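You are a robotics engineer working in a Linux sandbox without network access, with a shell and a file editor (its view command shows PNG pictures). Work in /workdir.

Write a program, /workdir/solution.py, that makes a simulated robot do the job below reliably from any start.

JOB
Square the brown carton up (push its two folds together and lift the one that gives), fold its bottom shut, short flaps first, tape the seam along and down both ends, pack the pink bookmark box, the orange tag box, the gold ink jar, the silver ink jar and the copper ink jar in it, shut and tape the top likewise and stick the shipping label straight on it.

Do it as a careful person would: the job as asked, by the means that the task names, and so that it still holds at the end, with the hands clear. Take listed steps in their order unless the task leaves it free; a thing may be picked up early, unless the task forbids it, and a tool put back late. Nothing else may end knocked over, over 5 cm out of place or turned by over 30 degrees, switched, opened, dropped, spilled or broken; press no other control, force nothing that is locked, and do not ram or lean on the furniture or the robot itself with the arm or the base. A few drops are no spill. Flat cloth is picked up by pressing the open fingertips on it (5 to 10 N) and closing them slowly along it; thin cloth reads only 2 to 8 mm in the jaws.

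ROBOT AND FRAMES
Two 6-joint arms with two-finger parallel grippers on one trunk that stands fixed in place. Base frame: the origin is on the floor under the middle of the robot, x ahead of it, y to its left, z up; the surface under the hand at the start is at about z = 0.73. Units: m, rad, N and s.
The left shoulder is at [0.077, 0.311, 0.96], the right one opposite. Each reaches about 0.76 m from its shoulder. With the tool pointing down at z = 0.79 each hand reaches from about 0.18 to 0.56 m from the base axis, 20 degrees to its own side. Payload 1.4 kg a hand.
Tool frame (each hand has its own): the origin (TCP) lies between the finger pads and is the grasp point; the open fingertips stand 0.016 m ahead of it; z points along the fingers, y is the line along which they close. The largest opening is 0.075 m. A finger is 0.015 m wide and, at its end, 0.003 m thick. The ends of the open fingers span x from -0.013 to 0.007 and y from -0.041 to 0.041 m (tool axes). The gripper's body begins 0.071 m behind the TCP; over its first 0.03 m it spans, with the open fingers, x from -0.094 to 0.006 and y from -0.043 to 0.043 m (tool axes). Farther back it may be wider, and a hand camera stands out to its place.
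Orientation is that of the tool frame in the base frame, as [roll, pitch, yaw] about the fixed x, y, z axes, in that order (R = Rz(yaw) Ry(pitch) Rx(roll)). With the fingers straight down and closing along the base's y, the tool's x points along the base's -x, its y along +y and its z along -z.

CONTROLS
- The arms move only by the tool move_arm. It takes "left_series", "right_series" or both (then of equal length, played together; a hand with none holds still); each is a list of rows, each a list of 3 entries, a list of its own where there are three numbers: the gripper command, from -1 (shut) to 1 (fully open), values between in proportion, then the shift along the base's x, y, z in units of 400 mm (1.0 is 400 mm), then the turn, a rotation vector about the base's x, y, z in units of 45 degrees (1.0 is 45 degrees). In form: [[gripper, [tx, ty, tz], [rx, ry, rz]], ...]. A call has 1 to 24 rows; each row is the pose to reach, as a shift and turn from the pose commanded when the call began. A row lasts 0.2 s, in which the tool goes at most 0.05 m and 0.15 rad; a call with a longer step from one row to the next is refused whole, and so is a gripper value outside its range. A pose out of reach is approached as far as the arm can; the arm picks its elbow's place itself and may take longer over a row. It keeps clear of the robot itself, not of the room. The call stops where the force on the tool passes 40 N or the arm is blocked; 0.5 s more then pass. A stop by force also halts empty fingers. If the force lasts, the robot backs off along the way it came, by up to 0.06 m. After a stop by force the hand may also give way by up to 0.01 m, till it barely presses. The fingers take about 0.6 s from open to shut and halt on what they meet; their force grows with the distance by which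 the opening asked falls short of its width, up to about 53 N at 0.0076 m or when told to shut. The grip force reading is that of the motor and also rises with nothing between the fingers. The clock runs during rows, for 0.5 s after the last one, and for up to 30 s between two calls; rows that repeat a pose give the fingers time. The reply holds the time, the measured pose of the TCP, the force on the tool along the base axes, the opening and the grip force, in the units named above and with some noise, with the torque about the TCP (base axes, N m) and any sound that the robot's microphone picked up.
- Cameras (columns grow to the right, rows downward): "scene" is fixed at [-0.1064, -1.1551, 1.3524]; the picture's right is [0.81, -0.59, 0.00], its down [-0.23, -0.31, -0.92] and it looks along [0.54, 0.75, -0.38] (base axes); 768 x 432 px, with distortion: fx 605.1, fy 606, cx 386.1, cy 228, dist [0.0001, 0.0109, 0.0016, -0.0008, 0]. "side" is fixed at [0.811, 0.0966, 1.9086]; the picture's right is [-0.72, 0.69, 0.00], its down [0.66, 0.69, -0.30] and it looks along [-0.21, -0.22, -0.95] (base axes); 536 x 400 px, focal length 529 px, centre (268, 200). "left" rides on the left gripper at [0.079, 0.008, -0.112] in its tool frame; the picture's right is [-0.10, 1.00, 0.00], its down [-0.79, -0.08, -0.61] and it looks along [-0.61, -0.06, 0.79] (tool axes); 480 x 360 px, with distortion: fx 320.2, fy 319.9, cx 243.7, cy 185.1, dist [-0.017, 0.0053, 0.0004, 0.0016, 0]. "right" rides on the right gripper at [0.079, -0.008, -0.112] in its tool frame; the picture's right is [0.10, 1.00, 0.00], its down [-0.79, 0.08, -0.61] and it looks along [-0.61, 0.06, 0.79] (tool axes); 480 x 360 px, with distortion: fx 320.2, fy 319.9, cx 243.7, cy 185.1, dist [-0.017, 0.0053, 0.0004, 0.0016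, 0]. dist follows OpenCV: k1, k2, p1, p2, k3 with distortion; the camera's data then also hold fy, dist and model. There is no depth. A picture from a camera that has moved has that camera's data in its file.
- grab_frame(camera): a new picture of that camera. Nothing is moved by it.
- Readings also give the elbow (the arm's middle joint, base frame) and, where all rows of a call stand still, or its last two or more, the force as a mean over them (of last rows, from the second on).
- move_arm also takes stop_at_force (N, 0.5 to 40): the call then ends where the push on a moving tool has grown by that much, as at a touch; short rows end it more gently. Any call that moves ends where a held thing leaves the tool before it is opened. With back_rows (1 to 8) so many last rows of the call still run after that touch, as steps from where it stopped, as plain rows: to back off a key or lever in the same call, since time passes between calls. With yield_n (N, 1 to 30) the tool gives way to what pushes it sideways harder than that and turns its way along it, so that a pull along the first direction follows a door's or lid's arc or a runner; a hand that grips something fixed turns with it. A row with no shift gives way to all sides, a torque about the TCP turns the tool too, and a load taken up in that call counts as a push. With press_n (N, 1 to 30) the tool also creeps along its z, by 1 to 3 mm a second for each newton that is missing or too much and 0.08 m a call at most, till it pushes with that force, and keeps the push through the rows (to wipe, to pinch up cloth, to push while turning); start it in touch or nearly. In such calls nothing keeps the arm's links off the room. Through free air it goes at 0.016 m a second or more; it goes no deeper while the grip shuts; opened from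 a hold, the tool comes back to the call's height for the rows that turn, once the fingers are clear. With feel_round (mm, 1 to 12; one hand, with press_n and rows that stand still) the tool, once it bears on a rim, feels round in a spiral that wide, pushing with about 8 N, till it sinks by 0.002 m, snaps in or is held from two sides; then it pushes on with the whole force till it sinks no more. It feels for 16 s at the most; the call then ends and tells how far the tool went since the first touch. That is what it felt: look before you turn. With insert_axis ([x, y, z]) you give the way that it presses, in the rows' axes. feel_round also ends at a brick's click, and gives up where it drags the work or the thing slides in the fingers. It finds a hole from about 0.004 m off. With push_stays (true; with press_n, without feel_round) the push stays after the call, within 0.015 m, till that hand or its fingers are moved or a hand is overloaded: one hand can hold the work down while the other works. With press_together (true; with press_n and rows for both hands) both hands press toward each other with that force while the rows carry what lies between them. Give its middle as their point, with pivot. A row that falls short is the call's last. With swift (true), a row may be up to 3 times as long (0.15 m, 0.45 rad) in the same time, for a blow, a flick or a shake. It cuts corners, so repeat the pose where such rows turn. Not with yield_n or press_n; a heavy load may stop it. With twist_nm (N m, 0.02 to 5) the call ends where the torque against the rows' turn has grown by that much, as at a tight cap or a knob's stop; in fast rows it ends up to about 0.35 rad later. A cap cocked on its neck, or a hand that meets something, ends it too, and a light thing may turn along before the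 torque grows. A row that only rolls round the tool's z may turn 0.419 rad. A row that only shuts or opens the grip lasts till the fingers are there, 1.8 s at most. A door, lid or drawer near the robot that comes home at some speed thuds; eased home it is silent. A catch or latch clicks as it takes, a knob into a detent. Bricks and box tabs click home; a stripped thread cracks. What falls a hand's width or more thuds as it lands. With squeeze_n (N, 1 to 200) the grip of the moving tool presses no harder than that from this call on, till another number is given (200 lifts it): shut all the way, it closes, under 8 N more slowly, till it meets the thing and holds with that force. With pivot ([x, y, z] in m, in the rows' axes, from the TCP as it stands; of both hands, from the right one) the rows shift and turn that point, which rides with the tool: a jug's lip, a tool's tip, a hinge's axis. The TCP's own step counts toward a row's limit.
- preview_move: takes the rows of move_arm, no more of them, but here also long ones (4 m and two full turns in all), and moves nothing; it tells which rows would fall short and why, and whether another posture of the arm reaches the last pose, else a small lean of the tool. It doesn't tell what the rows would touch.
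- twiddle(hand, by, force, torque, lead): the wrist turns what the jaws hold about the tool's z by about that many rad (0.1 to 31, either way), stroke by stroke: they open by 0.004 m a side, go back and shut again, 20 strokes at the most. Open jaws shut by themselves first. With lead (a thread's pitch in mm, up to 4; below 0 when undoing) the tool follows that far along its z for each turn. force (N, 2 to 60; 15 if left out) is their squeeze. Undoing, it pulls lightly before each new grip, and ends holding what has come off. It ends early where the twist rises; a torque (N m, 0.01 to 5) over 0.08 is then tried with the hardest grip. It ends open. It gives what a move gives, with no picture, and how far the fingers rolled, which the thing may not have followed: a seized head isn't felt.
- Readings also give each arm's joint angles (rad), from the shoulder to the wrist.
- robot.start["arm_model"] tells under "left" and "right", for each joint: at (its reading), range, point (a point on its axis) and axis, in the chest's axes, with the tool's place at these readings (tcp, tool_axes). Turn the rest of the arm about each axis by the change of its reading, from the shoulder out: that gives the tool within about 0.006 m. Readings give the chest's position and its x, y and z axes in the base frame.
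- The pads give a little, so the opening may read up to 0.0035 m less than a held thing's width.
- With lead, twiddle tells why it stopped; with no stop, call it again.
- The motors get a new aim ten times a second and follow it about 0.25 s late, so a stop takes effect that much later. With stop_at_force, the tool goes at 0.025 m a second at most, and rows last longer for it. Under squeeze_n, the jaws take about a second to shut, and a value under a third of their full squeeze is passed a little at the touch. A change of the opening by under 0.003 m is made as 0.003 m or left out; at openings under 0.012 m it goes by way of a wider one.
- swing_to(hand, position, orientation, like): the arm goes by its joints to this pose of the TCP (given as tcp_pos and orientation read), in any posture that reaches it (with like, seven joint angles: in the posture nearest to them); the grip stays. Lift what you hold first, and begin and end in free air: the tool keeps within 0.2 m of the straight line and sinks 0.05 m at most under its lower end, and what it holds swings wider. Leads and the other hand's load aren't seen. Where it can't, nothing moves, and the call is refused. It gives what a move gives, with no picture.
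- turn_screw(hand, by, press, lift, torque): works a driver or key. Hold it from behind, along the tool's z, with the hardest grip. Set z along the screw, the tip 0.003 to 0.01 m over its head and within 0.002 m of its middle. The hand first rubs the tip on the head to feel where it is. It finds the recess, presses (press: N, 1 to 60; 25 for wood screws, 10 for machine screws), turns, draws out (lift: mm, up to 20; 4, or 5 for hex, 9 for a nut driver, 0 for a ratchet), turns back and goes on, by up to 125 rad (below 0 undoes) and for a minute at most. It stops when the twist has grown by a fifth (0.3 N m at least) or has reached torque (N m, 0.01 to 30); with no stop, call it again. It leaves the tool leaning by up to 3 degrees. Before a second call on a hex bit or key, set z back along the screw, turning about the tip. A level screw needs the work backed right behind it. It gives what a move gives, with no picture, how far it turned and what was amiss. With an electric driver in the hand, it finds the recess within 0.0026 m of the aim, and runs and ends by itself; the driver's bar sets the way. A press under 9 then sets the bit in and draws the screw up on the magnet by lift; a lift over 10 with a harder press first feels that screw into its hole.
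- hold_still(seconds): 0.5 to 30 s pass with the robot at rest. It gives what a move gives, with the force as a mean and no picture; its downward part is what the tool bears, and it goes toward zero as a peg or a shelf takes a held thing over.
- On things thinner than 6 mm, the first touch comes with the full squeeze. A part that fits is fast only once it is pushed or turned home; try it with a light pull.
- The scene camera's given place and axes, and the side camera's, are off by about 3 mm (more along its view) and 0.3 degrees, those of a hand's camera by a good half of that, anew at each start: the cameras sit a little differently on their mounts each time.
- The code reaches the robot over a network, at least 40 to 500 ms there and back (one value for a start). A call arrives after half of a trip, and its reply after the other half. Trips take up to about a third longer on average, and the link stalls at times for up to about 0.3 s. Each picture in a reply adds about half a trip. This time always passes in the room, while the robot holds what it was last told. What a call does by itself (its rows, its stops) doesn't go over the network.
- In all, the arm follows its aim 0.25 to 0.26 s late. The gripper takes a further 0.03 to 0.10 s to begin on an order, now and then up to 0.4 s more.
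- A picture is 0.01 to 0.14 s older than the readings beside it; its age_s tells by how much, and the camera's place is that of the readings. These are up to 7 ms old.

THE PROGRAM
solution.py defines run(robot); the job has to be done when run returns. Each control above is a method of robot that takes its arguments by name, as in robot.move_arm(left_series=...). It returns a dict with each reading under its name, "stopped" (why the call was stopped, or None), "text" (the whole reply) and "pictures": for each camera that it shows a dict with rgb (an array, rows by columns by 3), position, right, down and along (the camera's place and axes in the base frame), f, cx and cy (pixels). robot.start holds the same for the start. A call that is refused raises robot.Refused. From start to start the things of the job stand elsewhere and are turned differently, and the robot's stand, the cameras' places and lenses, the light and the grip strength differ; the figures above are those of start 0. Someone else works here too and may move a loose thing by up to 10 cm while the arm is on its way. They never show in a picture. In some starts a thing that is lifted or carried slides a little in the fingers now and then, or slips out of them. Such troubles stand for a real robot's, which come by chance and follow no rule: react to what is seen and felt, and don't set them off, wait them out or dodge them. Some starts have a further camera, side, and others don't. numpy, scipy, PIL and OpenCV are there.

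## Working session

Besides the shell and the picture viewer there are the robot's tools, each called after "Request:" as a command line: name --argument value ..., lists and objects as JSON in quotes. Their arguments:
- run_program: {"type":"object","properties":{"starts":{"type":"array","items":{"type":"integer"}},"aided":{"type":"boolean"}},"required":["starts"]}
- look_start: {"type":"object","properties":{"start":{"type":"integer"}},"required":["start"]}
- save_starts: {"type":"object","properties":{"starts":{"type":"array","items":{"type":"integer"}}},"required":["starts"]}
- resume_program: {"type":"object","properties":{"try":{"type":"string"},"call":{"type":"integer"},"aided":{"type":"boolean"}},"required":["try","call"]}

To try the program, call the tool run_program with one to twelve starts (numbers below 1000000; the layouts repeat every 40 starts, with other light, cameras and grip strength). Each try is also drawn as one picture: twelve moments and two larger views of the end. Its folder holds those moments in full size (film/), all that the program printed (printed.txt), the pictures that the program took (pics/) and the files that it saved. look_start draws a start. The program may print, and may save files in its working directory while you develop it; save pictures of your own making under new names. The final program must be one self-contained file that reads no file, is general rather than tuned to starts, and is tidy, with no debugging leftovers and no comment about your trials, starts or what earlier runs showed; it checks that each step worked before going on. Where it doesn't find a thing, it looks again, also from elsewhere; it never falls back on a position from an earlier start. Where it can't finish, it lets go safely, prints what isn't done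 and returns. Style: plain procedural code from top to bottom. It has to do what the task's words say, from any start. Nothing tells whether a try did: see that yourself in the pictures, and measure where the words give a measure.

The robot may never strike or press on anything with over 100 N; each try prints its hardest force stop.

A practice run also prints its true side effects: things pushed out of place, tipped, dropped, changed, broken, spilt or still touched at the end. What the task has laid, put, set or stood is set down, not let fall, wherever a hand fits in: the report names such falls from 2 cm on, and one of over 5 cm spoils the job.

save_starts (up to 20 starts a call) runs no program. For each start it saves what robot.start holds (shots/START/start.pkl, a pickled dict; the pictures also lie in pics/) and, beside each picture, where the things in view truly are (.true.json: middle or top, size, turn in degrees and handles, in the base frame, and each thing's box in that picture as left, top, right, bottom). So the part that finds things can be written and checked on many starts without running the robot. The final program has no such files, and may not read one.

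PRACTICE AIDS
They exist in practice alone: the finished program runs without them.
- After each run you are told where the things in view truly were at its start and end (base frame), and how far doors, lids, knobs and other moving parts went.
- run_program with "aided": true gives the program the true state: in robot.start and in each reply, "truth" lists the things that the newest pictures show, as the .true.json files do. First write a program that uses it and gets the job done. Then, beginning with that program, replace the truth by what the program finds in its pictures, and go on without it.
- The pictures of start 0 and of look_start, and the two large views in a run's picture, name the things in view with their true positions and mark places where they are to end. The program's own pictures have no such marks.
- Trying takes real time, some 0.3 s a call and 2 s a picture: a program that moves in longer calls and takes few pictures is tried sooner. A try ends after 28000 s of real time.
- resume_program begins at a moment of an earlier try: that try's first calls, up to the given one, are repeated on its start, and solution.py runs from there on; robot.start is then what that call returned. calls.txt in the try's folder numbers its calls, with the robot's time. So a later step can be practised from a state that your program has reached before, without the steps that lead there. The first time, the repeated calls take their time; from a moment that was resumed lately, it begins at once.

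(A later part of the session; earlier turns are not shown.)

View /workdir/v/a.png

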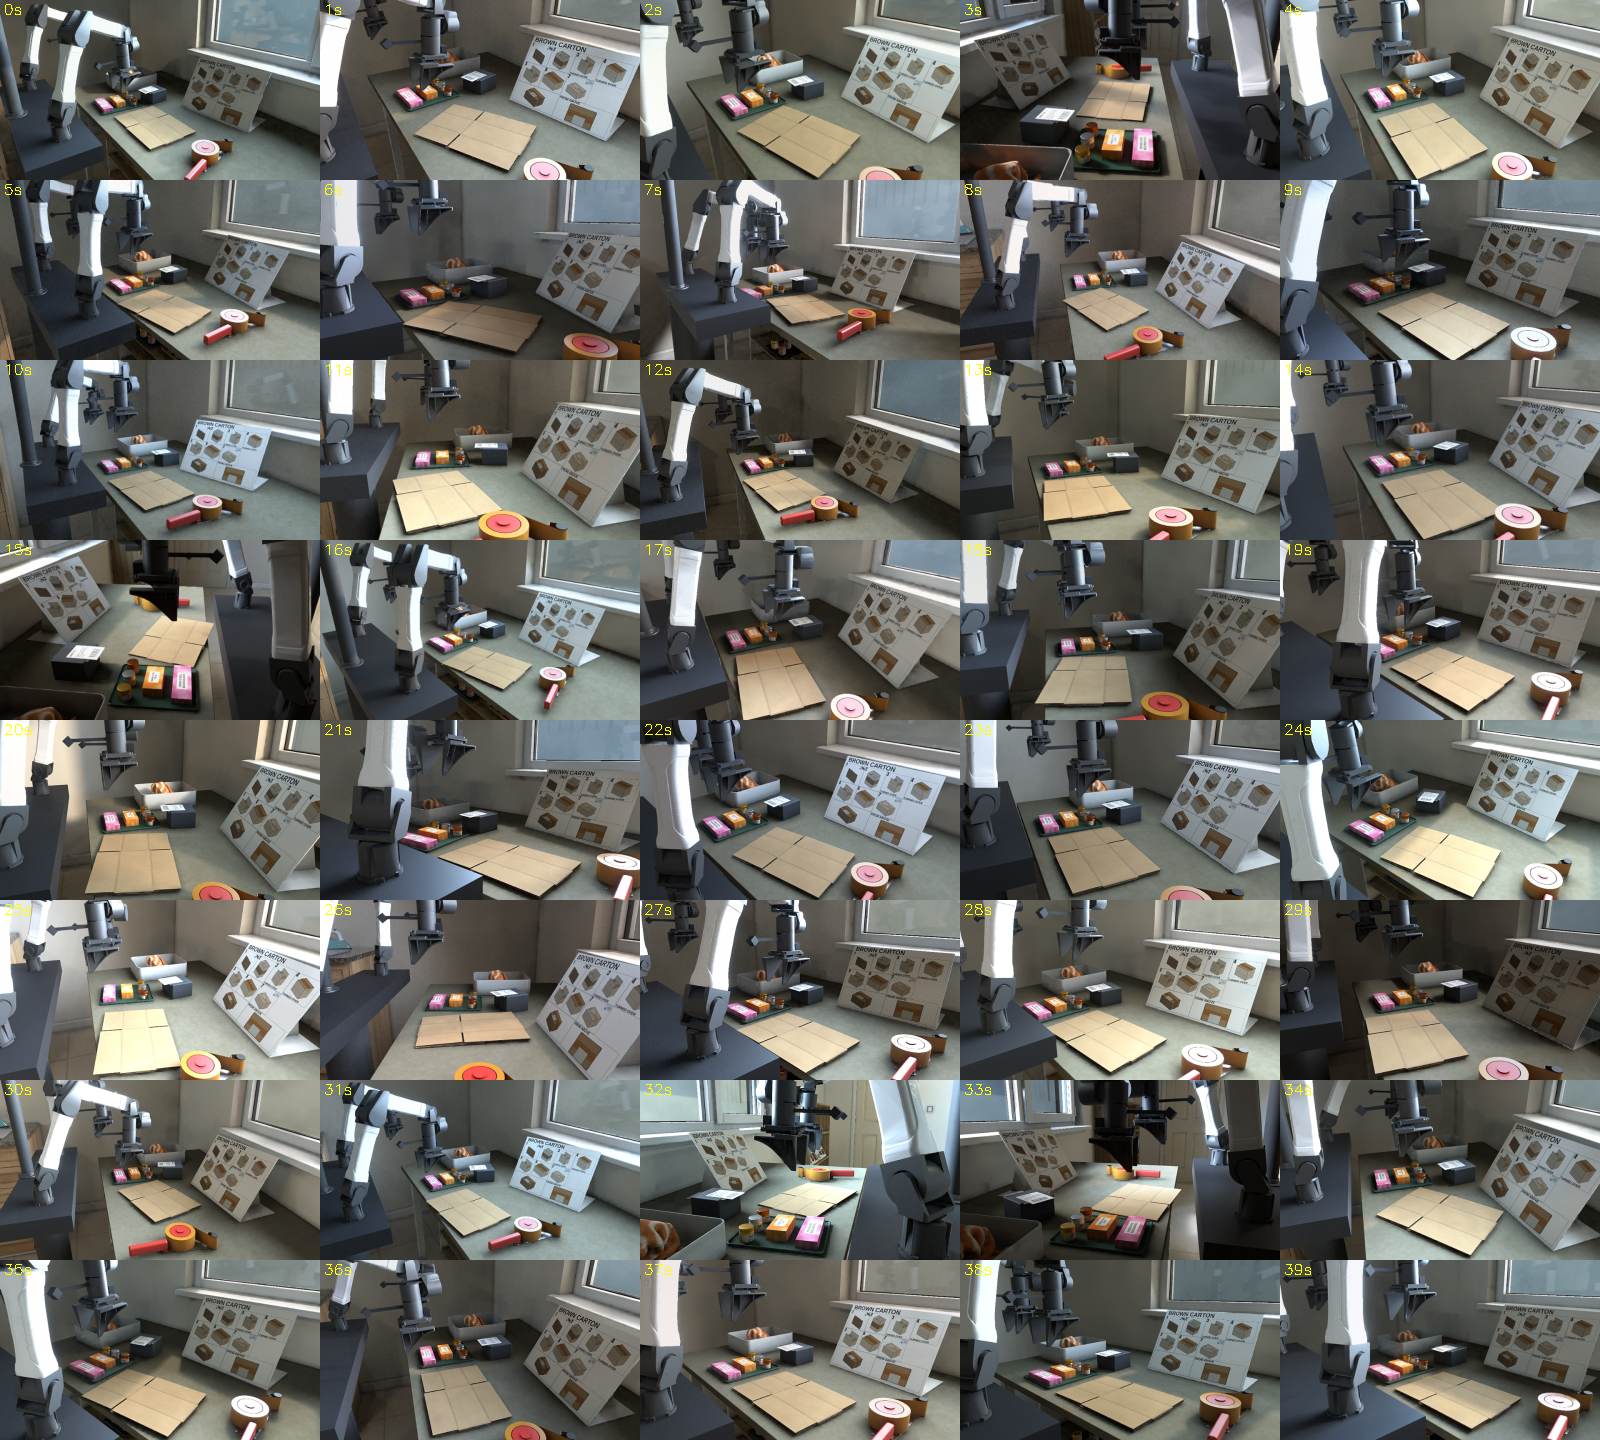

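```bash
cd /workdir && wc -l src/*.py exp/common.py && cat src/base.py
```

```text
  515 src/base.py
   63 src/carton.py
   79 src/dbg.py
  185 src/flaps.py
  125 src/gun.py
   65 src/label.py
  174 src/pack.py
   72 src/square.py
   97 src/turn.py
   81 exp/common.py
 1456 total
import numpy as np
import cv2
from scipy.ndimage import map_coordinates
from scipy.optimize import least_squares
from scipy.spatial.transform import Rotation

S = {}
HANDS = ('left', 'right')
OTHER = {'left': 'right', 'right': 'left'}
EX, EY, EZ = np.eye(3)
TABLE = 0.73
LOW = np.array([-2.58, -1.535, 0.035, -1.535, -1.535, -2.059])
HIGH = np.array([2.58, 2.059, 3.05, 1.535, 1.535, 2.059])
DRAG = np.radians([0.42, 1.0, 1.0, 1.0, 1.1, 0.85])
STIFF = np.array([80.0, 80.0, 80.0, 10.0, 10.0, 10.0])
TIP = np.array([0.001, 0.0, 0.016])
TIP_CORNERS = np.array([[x, y, 0.016] for x in (-0.004, 0.007) for y in (-0.002, 0.002)])


class Trouble(Exception):
    pass


# ---------------------------------------------------------------- geometry

def vec(*a):
    return np.array(a, float)


def unit(v):
    v = np.asarray(v, float)
    return v / np.linalg.norm(v)


def heading(deg):
    return vec(np.cos(np.radians(deg)), np.sin(np.radians(deg)), 0)


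def bearing(v):
    return np.degrees(np.arctan2(v[1], v[0]))


def wrap(deg, period=360):
    return (deg + period / 2) % period - period / 2


def from_rotvec(v):
    a = np.sqrt(v[0] * v[0] + v[1] * v[1] + v[2] * v[2])
    if a < 1e-12:
        return np.eye(3)
    K = np.array([[0, -v[2], v[1]], [v[2], 0, -v[0]], [-v[1], v[0], 0]]) / a
    return np.eye(3) + np.sin(a) * K + (1 - np.cos(a)) * K @ K


def rot(axis, deg):
    return from_rotvec(unit(axis) * np.radians(deg))


def turns(axis, a):
    """Rotations about base axis number axis, for an array of angles."""
    M, i, j = np.zeros(np.shape(a) + (3, 3)), (axis + 1) % 3, (axis + 2) % 3
    M[..., axis, axis] = 1
    M[..., i, i] = M[..., j, j] = np.cos(a)
    M[..., j, i], M[..., i, j] = np.sin(a), -np.sin(a)
    return M


def rotvec(R):
    return Rotation.from_matrix(R).as_rotvec()


def cross(a, b):
    return vec(a[1] * b[2] - a[2] * b[1], a[2] * b[0] - a[0] * b[2], a[0] * b[1] - a[1] * b[0])


def frame(z, x):
    z = unit(z)
    x = unit(np.asarray(x, float) - z * np.dot(x, z))
    return np.stack([x, cross(z, x), z], 1)


def between(a, b, t):
    return a[0] + (b[0] - a[0]) * t, from_rotvec(rotvec(b[1] @ a[1].T) * t) @ a[1]


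def shifted(a, by):
    return a[0] + by, a[1]


def tip_at(p, R, tip=TIP):
    return np.asarray(p, float) - R @ tip, R


def touching(p, R, into):
    """The tool pose whose shut fingertips just meet a surface at p, pressing along into."""
    lead = ((TIP_CORNERS - TIP) @ (into @ R)[..., None]).max(-2)
    return p - lead * into - R @ TIP, R


# ---------------------------------------------------------------- the arms' model

def shoulder(hand):
    return vec(0.06, 0.3 if hand == 'left' else -0.3, 0.96)


def links(hand, q):
    """Elbow, wrist and tool pose of the nominal arm at these joint angles."""
    turn, upper, lower = turns(2, q[..., 0]), q[..., 1, None], q[..., 1, None] + q[..., 2, None] - 0.2402
    ahead = turn[..., 0]
    elbow = shoulder(hand) + (0.02 + 0.264 * np.sin(upper)) * ahead + 0.264 * np.cos(upper) * EZ
    wrist = elbow + 0.2522 * (np.sin(lower) * ahead + np.cos(lower) * EZ)
    link = turn @ turns(1, q[..., 1] + q[..., 2] + q[..., 3] - np.pi / 2)
    R = (link @ turns(2, q[..., 4]) @ turns(0, q[..., 5]))[..., ::-1] * vec(-1, 1, 1)
    return elbow, wrist, wrist + 0.074 * link[..., 0] + 0.1663 * R[..., 2] + 0.044 * R[..., 0], R


def forward(hand, q):
    return links(hand, q)[2:]


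def inverse(hand, p, R):
    """The joint angles of the nominal arm for a tool pose; the elbow comes out beyond straight where it is too far."""
    x, z = R[..., 0], R[..., 2]
    w = p - 0.1663 * z - 0.044 * x - shoulder(hand)
    q1 = np.arctan2(w[..., 1], w[..., 0])
    turn = turns(2, q1)
    q5 = np.arcsin(np.clip((z * turn[..., 1]).sum(-1), -1, 1))
    pitch = (np.arctan2(-z[..., 2], (z * turn[..., 0]).sum(-1)) + 2) % (2 * np.pi) - 2
    link = turn @ turns(1, pitch) @ turns(2, q5)
    q6 = np.arctan2((x * link[..., 1]).sum(-1), -(x * link[..., 2]).sum(-1))
    r, h = np.hypot(w[..., 0], w[..., 1]) - 0.02 - 0.074 * np.cos(pitch), w[..., 2] + 0.074 * np.sin(pitch)
    c = (r * r + h * h - 0.264 ** 2 - 0.2522 ** 2) / (2 * 0.264 * 0.2522)
    bend = np.where(c < 1, np.arccos(np.clip(c, -1, 1)), 1 - c)
    q2 = np.arctan2(r, h) - np.arctan2(0.2522 * np.sin(bend), 0.264 + 0.2522 * np.cos(bend))
    q3 = bend + 0.2402
    return np.stack([q1, q2, q3, pitch - (q2 + q3 - np.pi / 2), q5, q6], -1)


def true_pose(hand, q, fault=None):
    """Where the tool really is at these joint readings, given the arm's joint offsets and the shift and tilt of its base."""
    fault = S['fault'][hand] if fault is None else fault
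    p, R = forward(hand, q + fault[:6])
    B = from_rotvec(vec(fault[9], fault[10], 0))
    return shoulder(hand) + (p - shoulder(hand)) @ B.T + fault[6:9], B @ R


def joints(hand, p, R):
    """The joint readings that bring the tool to a true pose."""
    fault = S['fault'][hand]
    B = from_rotvec(vec(-fault[9], -fault[10], 0))
    return inverse(hand, shoulder(hand) + (p - fault[6:9] - shoulder(hand)) @ B.T, B @ R) - fault[:6]


def strain(hand, q, force, point):
    """How far the soft joints must be led for a point of the tool to push with this force."""
    p, R = forward(hand, q + np.vstack([np.zeros(6), np.eye(6) * 1e-4]))
    tips = p + R @ point
    return (tips[1:] - tips[0]) @ force / 1e-4 / STIFF


def slack(q):
    """How far the joints stay from their ends (rad); below 0 they are out of range."""
    return np.minimum(np.minimum(q - LOW, HIGH - q).min(-1), q[..., 2] - 0.45)


def room(hand, p, R):
    return slack(joints(hand, p, R))


def read_pose(hand, reply=None):
    r = reply or S['last']
    return vec(*r[hand + '_tcp_pos']), Rotation.from_euler('xyz', r[hand + '_orientation']).as_matrix()


def read_joints(hand):
    return inverse(hand, *read_pose(hand))


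def pose(hand):
    return true_pose(hand, read_joints(hand))


def goal(hand):
    return true_pose(hand, S['want'][hand])


def tip(hand):
    p, R = pose(hand)
    return p + R @ S['point'][hand]


def width(hand):
    return S['last'][hand + '_gripper_width']


# ---------------------------------------------------------------- moving

def begin(robot):
    S.update(robot=robot, last=robot.start, things={})
    for key in ('aim', 'want'):
        S[key] = {h: read_joints(h) for h in HANDS}
    for key, n in (('fault', 11), ('way', 6), ('trim', 6), ('push', 3), ('load', 4), ('held', (0, 4))):
        S[key] = {h: np.zeros(n) for h in HANDS}
    S['grip'] = {h: 1.0 for h in HANDS}
    S['point'] = {h: TIP for h in HANDS}


def steps(a, b, step, turn):
    return max(1, int(np.ceil(max(np.linalg.norm(b[0] - a[0]) / step, np.linalg.norm(rotvec(b[1] @ a[1].T)) / turn))))


def play(plan, **options):
    """Runs equally long lists of (joint angles, push) for one hand or both, leading each joint by its friction and load."""
    aims = {}
    for h, path in plan.items():
        if min(slack(q) for q, _ in path) < 0.02:
            raise Trouble('a pose is out of the %s arm\'s reach' % h)
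    for h, path in plan.items():
        aims[h] = [forward(h, S['aim'][h])]
        for q, push in path:
            S['way'][h] = np.clip(S['way'][h] + (q - S['want'][h]) / 0.005, -1, 1)
            S['trim'][h] = S['trim'][h] * np.exp(-np.abs(q - S['want'][h]).max() / 0.6)
            lead = DRAG * S['way'][h] + S['trim'][h]
            lead += strain(h, q, push, S['point'][h]) + strain(h, q, S['load'][h][3] * EZ, S['load'][h][:3])
            aims[h].append(forward(h, np.clip(q + lead, np.maximum(LOW + 0.01, vec(-9, -9, 0.3, -9, -9, -9)), HIGH - 0.01)))
            S['want'][h], S['push'][h] = q, push
    rows = []
    for i in range(len(path)):
        n = max(steps(a[i], a[i + 1], 0.049, 0.147) for a in aims.values())
        rows += [{h: between(a[i], a[i + 1], (k + 1) / n) for h, a in aims.items()} for k in range(n)]
    for i in range(0, len(rows), 24):
        series = {}
        for h in plan:
            p0, R0 = forward(h, S['aim'][h])
            series[h + '_series'] = [[float(S['grip'][h]), ((row[h][0] - p0) / 0.4).tolist(), (rotvec(row[h][1] @ R0.T) / (np.pi / 4)).tolist()]
                                     for row in rows[i:i + 24]]
            S['aim'][h] = inverse(h, *rows[i:i + 24][-1][h])
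        reply = S['last'] = S['robot'].move_arm(**series, **options)
        trace(reply, plan)
        if reply['stopped'] or 'out of reach' in reply['text']:
            for h in plan:
                S['aim'][h], S['want'][h] = read_joints(h), read_joints(h)
                for key in ('way', 'trim', 'push'):
                    S[key][h] = S[key][h] * 0
            return False
    return True


def move(step=0.03, turn=0.12, rest=1, options=None, **ways):
    """Moves one hand or both along straight lines through lists of (place, axes) or (place, axes, push); two lists go together."""
    count, plan = max(len(w) for w in ways.values()), {h: [] for h in ways}
    for h, way in ways.items():
        way = [goal(h) + (S['push'][h],)] + list(way) + [way[-1]] * (count - len(way))
        for i in range(count):
            way[i + 1] = (tuple(way[i + 1]) + way[i][2:])[:3]
        ways[h] = way
    for i in range(count):
        n = max(max(steps(w[i], w[i + 1], step, turn), int(np.ceil(np.linalg.norm(w[i + 1][2] - w[i][2]) / 2))) for w in ways.values())
        for h, w in ways.items():
            plan[h] += [(joints(h, *between(w[i], w[i + 1], t)), w[i][2] + (w[i + 1][2] - w[i][2]) * t) for t in np.arange(1, n + 1) / n]
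    return play({h: path + path[-1:] * rest for h, path in plan.items()}, **(options or {}))


def go(hand, *poses, **kw):
    return move(**{hand: poses}, **kw)


def push(**forces):
    return move(**{h: [goal(h) + (f,)] for h, f in forces.items()})


def stay(*hands, rows=2, **options):
    return play({h: [(S['want'][h], S['push'][h])] * rows for h in hands}, **options)


def settle(*hands, tol=0.0015, tries=3):
    """Leads the joints of hands in free air on till they stand where they are wanted."""
    for _ in range(tries):
        off = [h for h in hands if np.linalg.norm(tip(h) - goal(h)[0] - goal(h)[1] @ S['point'][h]) > tol]
        if not off:
            return
        for h in off:
            miss = S['want'][h] - read_joints(h)
            miss[np.abs(miss) < 0.002] = 0
            way = S['way'][h]
            S['trim'][h] = np.clip(S['trim'][h] + 0.8 * miss * np.abs(way), -0.12, 0.12)
            S['way'][h] = np.where(miss == 0, way, np.sign(miss) * np.where(way * miss > 0, 1, 0.7))
        stay(*off)


def open_to(hand, opening):
    """Sets the opening that the fingers take with the next move."""
    S['grip'][hand] = np.clip(opening / 0.0375 - 1, -1, 1)


def grip(hand, opening, rows=3, **options):
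    open_to(hand, opening)
    stay(hand, rows=rows, **options)
    return width(hand)


# ---------------------------------------------------------------- planning

def box(middle, axes, half):
    return np.asarray(middle, float), axes, np.asarray(half, float)


def obstacles(*but):
    """The table, the robot's trunk and the known things as boxes, without those named."""
    fixed = [box([0.7, 0, TABLE - 0.2], np.eye(3), [0.55, 2, 0.2]), box([-0.12, 0, 0.59], np.eye(3), [0.3, 0.42, 0.3]),
             box([-0.19, 0, 0.9], np.eye(3), [0.3, 0.35, 0.1])]
    return fixed + [b for name, boxes in S['things'].items() if name not in but for b in boxes]


def hand_shape(hand, opening=None):
    """Balls that cover a hand and what it holds: tool x, y, z, radius and the gap that each should keep."""
    half = ((S['grip'][hand] + 1) * 0.0375 if opening is None else opening) / 2
    balls = []
    for d in np.arange(0.012, 0.088, 0.005):
        thick = 0.002 + 0.176 * d + 0.18 * max(0, d - 0.025)
        balls += [[x, y, 0.016 - d, 0, 0.13 * d] for x in (0.007, -0.004 - 0.9 * d) for y in (-half - thick, half + thick)]
    balls += [[0.002 - 0.45 * d, side * (half + 0.36 * d - 0.012), 0.016 - d, 0.01, 0.008] for d in (0.05, 0.072) for side in (-1, 1)]
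    balls += [[x, y, -0.086, 0.016, 0.012] for x in (-0.08, -0.056, -0.032, -0.008) for y in (-0.03, 0, 0.03)]
    balls += [[0.079, 0, -0.115, 0.02, 0.012], [0.05, 0, -0.125, 0.01, 0.012], [0.02, 0, -0.13, 0.012, 0.012]]
    balls += [[-0.044, 0, z, 0.036, 0.015] for z in (-0.125, -0.166, -0.2)]
    return np.vstack([balls, np.c_[S['held'][hand], np.full(len(S['held'][hand]), 0.012)]])


def arm_balls(hand, q, shape):
    """The middles of the balls of a hand and its arm at joint readings q, with their radii and gaps."""
    p, R = true_pose(hand, q)
    q = q + S['fault'][hand][:6]
    elbow, wrist = links(hand, q)[:2]
    link = turns(2, q[..., 0]) @ turns(1, q[..., 1] + q[..., 2] + q[..., 3] - np.pi / 2)
    motor = [wrist + link @ vec(x, 0, z) for x, z in ((0.074, 0.052), (0.074, 0.084), (0.035, 0.03))]
    arm = np.stack(motor + [wrist + (elbow - wrist) * t for t in (0, 0.25, 0.5, 0.75, 1)], -2)
    middles = np.concatenate([p[..., None, :] + shape[:, :3] @ R.swapaxes(-1, -2), arm], -2)
    return middles, np.r_[shape[:, 3], [0.033] * 3, [0.045] * 5], np.r_[shape[:, 4], [0.02] * 8]


def gaps(middles, boxes):
    """The distance of points from the nearest box; below 0 inside."""
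    flat, best = middles.reshape(-1, 3).astype(np.float32), np.inf
    for middle, axes, half in boxes:
        d = np.abs(flat @ axes.astype(np.float32) - (middle @ axes).astype(np.float32)) - half.astype(np.float32)
        outside = np.maximum(d, 0)
        best = np.minimum(best, np.sqrt(np.einsum('ij,ij->i', outside, outside)) + np.minimum(np.maximum(np.maximum(d[:, 0], d[:, 1]), d[:, 2]), 0))
    return best.reshape(middles.shape[:-1])


def apart(middles, hand, q):
    """The distance of points from an arm that stands at q."""
    others, radii, _ = arm_balls(hand, q, hand_shape(hand))
    keep = np.r_[np.arange(0, 64, 7), np.arange(64, len(radii))]
    d = np.sqrt(np.maximum((middles ** 2).sum(-1)[..., None] - 2 * middles @ others[keep].T + (others[keep] ** 2).sum(-1), 0))
    return (d - np.maximum(radii[keep], 0.012)).min(-1)


def give(hand, p, R, force):
    """About how far the soft wrist gives when the tool pushes with a force."""
    lever = p - links(hand, joints(hand, p, R))[1]
    return np.linalg.norm(np.cross(lever, force), axis=-1) * np.linalg.norm(lever, axis=-1) / STIFF[3]


def tool_axes():
    """Orientations of the tool all over the lower half of the sphere."""
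    if 'axes' not in S:
        S['axes'] = np.array([rot(heading(az + 90), -tilt) @ frame(-EZ, heading(spin))
                              for tilt in range(0, 91, 10) for az in np.linspace(0, 360, int(24 * np.sin(np.radians(tilt))) + 1, endpoint=False)
                              for spin in range(0, 360, 20)])
    return S['axes']


def pose_costs(hand, p, R, boxes, other=None, opening=None, soft=()):
    """What speaks against each of many tool poses: joints near their ends, boxes and the other arm too near.
    The fingers' ends may touch the soft boxes."""
    q = joints(hand, p, R)
    free = slack(q)
    cost, ok = np.full(len(q), np.inf), free > 0.08
    if ok.any():
        middles, radii, gap = arm_balls(hand, q[ok], hand_shape(hand, opening))
        d = gaps(middles, boxes)
        if len(soft):
            d[:, 12:] = np.minimum(d[:, 12:], gaps(middles[:, 12:], soft) + 0.003)
        if other is not None:
            d = np.minimum(d, apart(middles, OTHER[hand], other) - 0.01)
        clear = ((d - radii) / gap).min(-1)
        wrist = np.linalg.norm((middles[:, -5] - shoulder(hand))[:, :2], axis=1)
        cost[ok] = (np.maximum(0.45 - free[ok], 0) / 0.25) ** 2 + (np.maximum(0.16 - wrist, 0) / 0.03) ** 2
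        cost[ok] += (np.maximum(1.3 - clear, 0) / 0.6) ** 2 + (np.maximum(0.5 - clear, 0) / 0.12) ** 2
    return cost


def touches(at, into, **more):
    """A stage at which the shut fingertips meet a surface."""
    return dict(poses=touching(at, tool_axes(), into), opening=0, **more)


def pinches(at, normal, opening, **more):
    """A stage at which the fingers close along a normal."""
    first = frame(cross(normal, vec(0.3, 0.2, 1)), normal)[:, [1, 0, 2]] * vec(-1, 1, 1)
    R = np.array([rot(normal, a) @ first * flip for a in range(0, 360, 5) for flip in (vec(1, 1, 1), vec(-1, -1, 1))])
    return dict(poses=(np.tile(at, (len(R), 1)), R), opening=opening, **more)


def plan(hand, stages):
    """Picks a tool pose for each stage, so that the hand keeps clear and turns little.
    A stage holds poses, opening and boxes, and perhaps soft (boxes), other (the other arm's joints),
    off (a shift that the tool must be able to make), turn (which it should follow from the stage before) and force (with which it is to push)."""
    layers = []
    for stage in stages:
        p, R = stage['poses']
        cost = (give(hand, p, R, stage.get('force', np.zeros(3))) / 0.02) ** 2
        for at in [p] + ([p + stage['off']] if 'off' in stage else []):
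            cost = cost + pose_costs(hand, at, R, stage['boxes'], stage.get('other'), stage['opening'], stage.get('soft', ()))
        keep = np.argsort(cost)[:500]
        keep = keep[cost[keep] < 60]
        if not len(keep):
            return None, np.inf
        total, came = cost[keep], None
        if layers:
            before, sofar, _ = layers[-1]
            turned = stage.get('turn', np.eye(3)) @ before[1]
            swing = np.arccos(np.clip((R[keep].reshape(-1, 9) @ turned.reshape(-1, 9).T - 1) / 2, -1, 1))
            options = sofar + (swing / 0.5) ** 2 + 0.6 * swing + 100 * (swing > 0.9)
            came, total = options.argmin(1), total + options.min(1)
        layers.append(((p[keep], R[keep]), total, came))
    k, poses = layers[-1][1].argmin(), []
    cost = layers[-1][1][k]
    for (p, R), _, came in layers[::-1]:
        poses.insert(0, (p[k], R[k]))
        k = k if came is None else came[k]
    return poses, cost


def easiest(hand, ways, boxes, opening=None):
    """Of (extra cost, list of poses), the list that the arm can follow most easily, with its cost."""
    costs = [extra + pose_costs(hand, np.array([p[0] for p in way]), np.array([p[1] for p in way]), boxes, None, opening).max() for extra, way in ways]
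    return ways[int(np.argmin(costs))][1], min(costs)


def joint_line(corners, step):
    path = [corners[0][None]]
    for a, b in zip(corners, corners[1:]):
        n = int(np.abs(b - a).max() / step) + 1
        path.append(a + (b - a) * np.arange(1, n + 1)[:, None] / n)
    return np.vstack(path)


def travel(hand, target, boxes=None):
    """Takes a hand by its joints to a pose, on a way that keeps clear of the boxes and of the other arm."""
    boxes, shape = obstacles() if boxes is None else boxes, hand_shape(hand)
    shape = np.vstack([shape, np.r_[TIP, 0.008, 0]])

    def clearance(q):
        middles, radii, _ = arm_balls(hand, q, shape)
        return (np.minimum(gaps(middles, boxes), apart(middles, OTHER[hand], S['want'][OTHER[hand]]) - 0.01) - radii).min(-1)

    q0, q1 = S['want'][hand], joints(hand, *target)
    ends = np.maximum(clearance(np.array([q0, q1])), 0.004)
    ways, chance = [[q0, q1]], np.random.default_rng(0)
    for k in range(300):
        lift = [vec(0, -chance.uniform(0, 0.25 + k / 300), 0, 0, 0, 0) + chance.normal(0, 0.04 + k / 900, 6) for _ in range(2)]
        t = chance.uniform(0, 0.4, 2) * (k % 2)
        ways.append([q0, q0 + (q1 - q0) * t[0] + lift[0], q1 + (q0 - q1) * t[1] + lift[1], q1])
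    best = -np.inf, None
    for way in sorted(ways, key=lambda w: np.abs(np.diff(w, axis=0)).max(1).sum()):
        q = joint_line(way, 0.04)[1:]
        if slack(q).min() < min(0.08, slack(q0), slack(q1)):
            continue
        need = np.minimum(0.03, np.minimum(ends[0] - 0.003 + 0.06 * np.abs(q - q0).max(1), ends[1] - 0.003 + 0.06 * np.abs(q - q1).max(1)))
        best = max(best, ((clearance(q) - need).min(), way), key=lambda b: b[0])
        if best[0] >= 0:
            break
    log('travel', hand, round(best[0], 3), ends.round(3))
    if best[0] < -0.02:
        raise Trouble('the %s arm finds no free way' % hand)
    if not play({hand: [(q, np.zeros(3)) for q in joint_line(best[1], 0.1)[1:]] + [(q1, np.zeros(3))]}):
        raise Trouble('the %s arm was stopped on its way' % hand)




def withdraw(hand, by):
    """Shifts the fingertips, leaning the tool as far as the arm needs to get there."""
    p, R = goal(hand)
    axis = cross(p - shoulder(hand), EZ)
    poses = [tip_at(p + R @ TIP + by, rot(axis, lean) @ R) for lean in (0, 6, -6, 12, -12, 18, 26, 34)]
    go(hand, max(poses, key=lambda pose: min(room(hand, *pose), 0.15)) + (np.zeros(3),))


def park(hand):
    way = heading(10 if hand == 'left' else -25)
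    travel(hand, tip_at(shoulder(hand) + 0.33 * way + 0.03 * EZ, frame(0.5 * way - EZ, -way)))


def camera_mount(hand):
    """The hand camera's place and its axes (right, down, along) in the tool frame."""
    s = 1 if hand == 'left' else -1
    right, along = vec(-0.10 * s, 1, 0), unit(vec(-0.61, -0.06 * s, 0.79))
    right = unit(right - along * (right @ along))
    return vec(0.079, 0.008 * s, -0.112), np.stack([right, cross(along, right), along], 1)


def aim_camera(hand, target, toward, distance):
    """Brings a hand's camera to look at a target, as nearly along toward as the arm allows."""
    at, axes = camera_mount(hand)
    sight = unit(axes @ vec(0, -0.22, 1))
    R = np.concatenate([tool_axes()] * 3)
    far = distance * np.repeat([1, 0.85, 1.2], len(tool_axes()))
    p = target - far[:, None] * (R @ sight) - R @ at
    cost = pose_costs(hand, p, R, obstacles(), S['want'][OTHER[hand]], 0.075) + 12 * (1 - R @ sight @ unit(toward)) + np.abs(far / distance - 1) * 2
    i = cost.argmin()
    log('aim', hand, cost[i].round(1), (R[i] @ sight).round(2), far[i])
    travel(hand, (p[i], R[i]))
```

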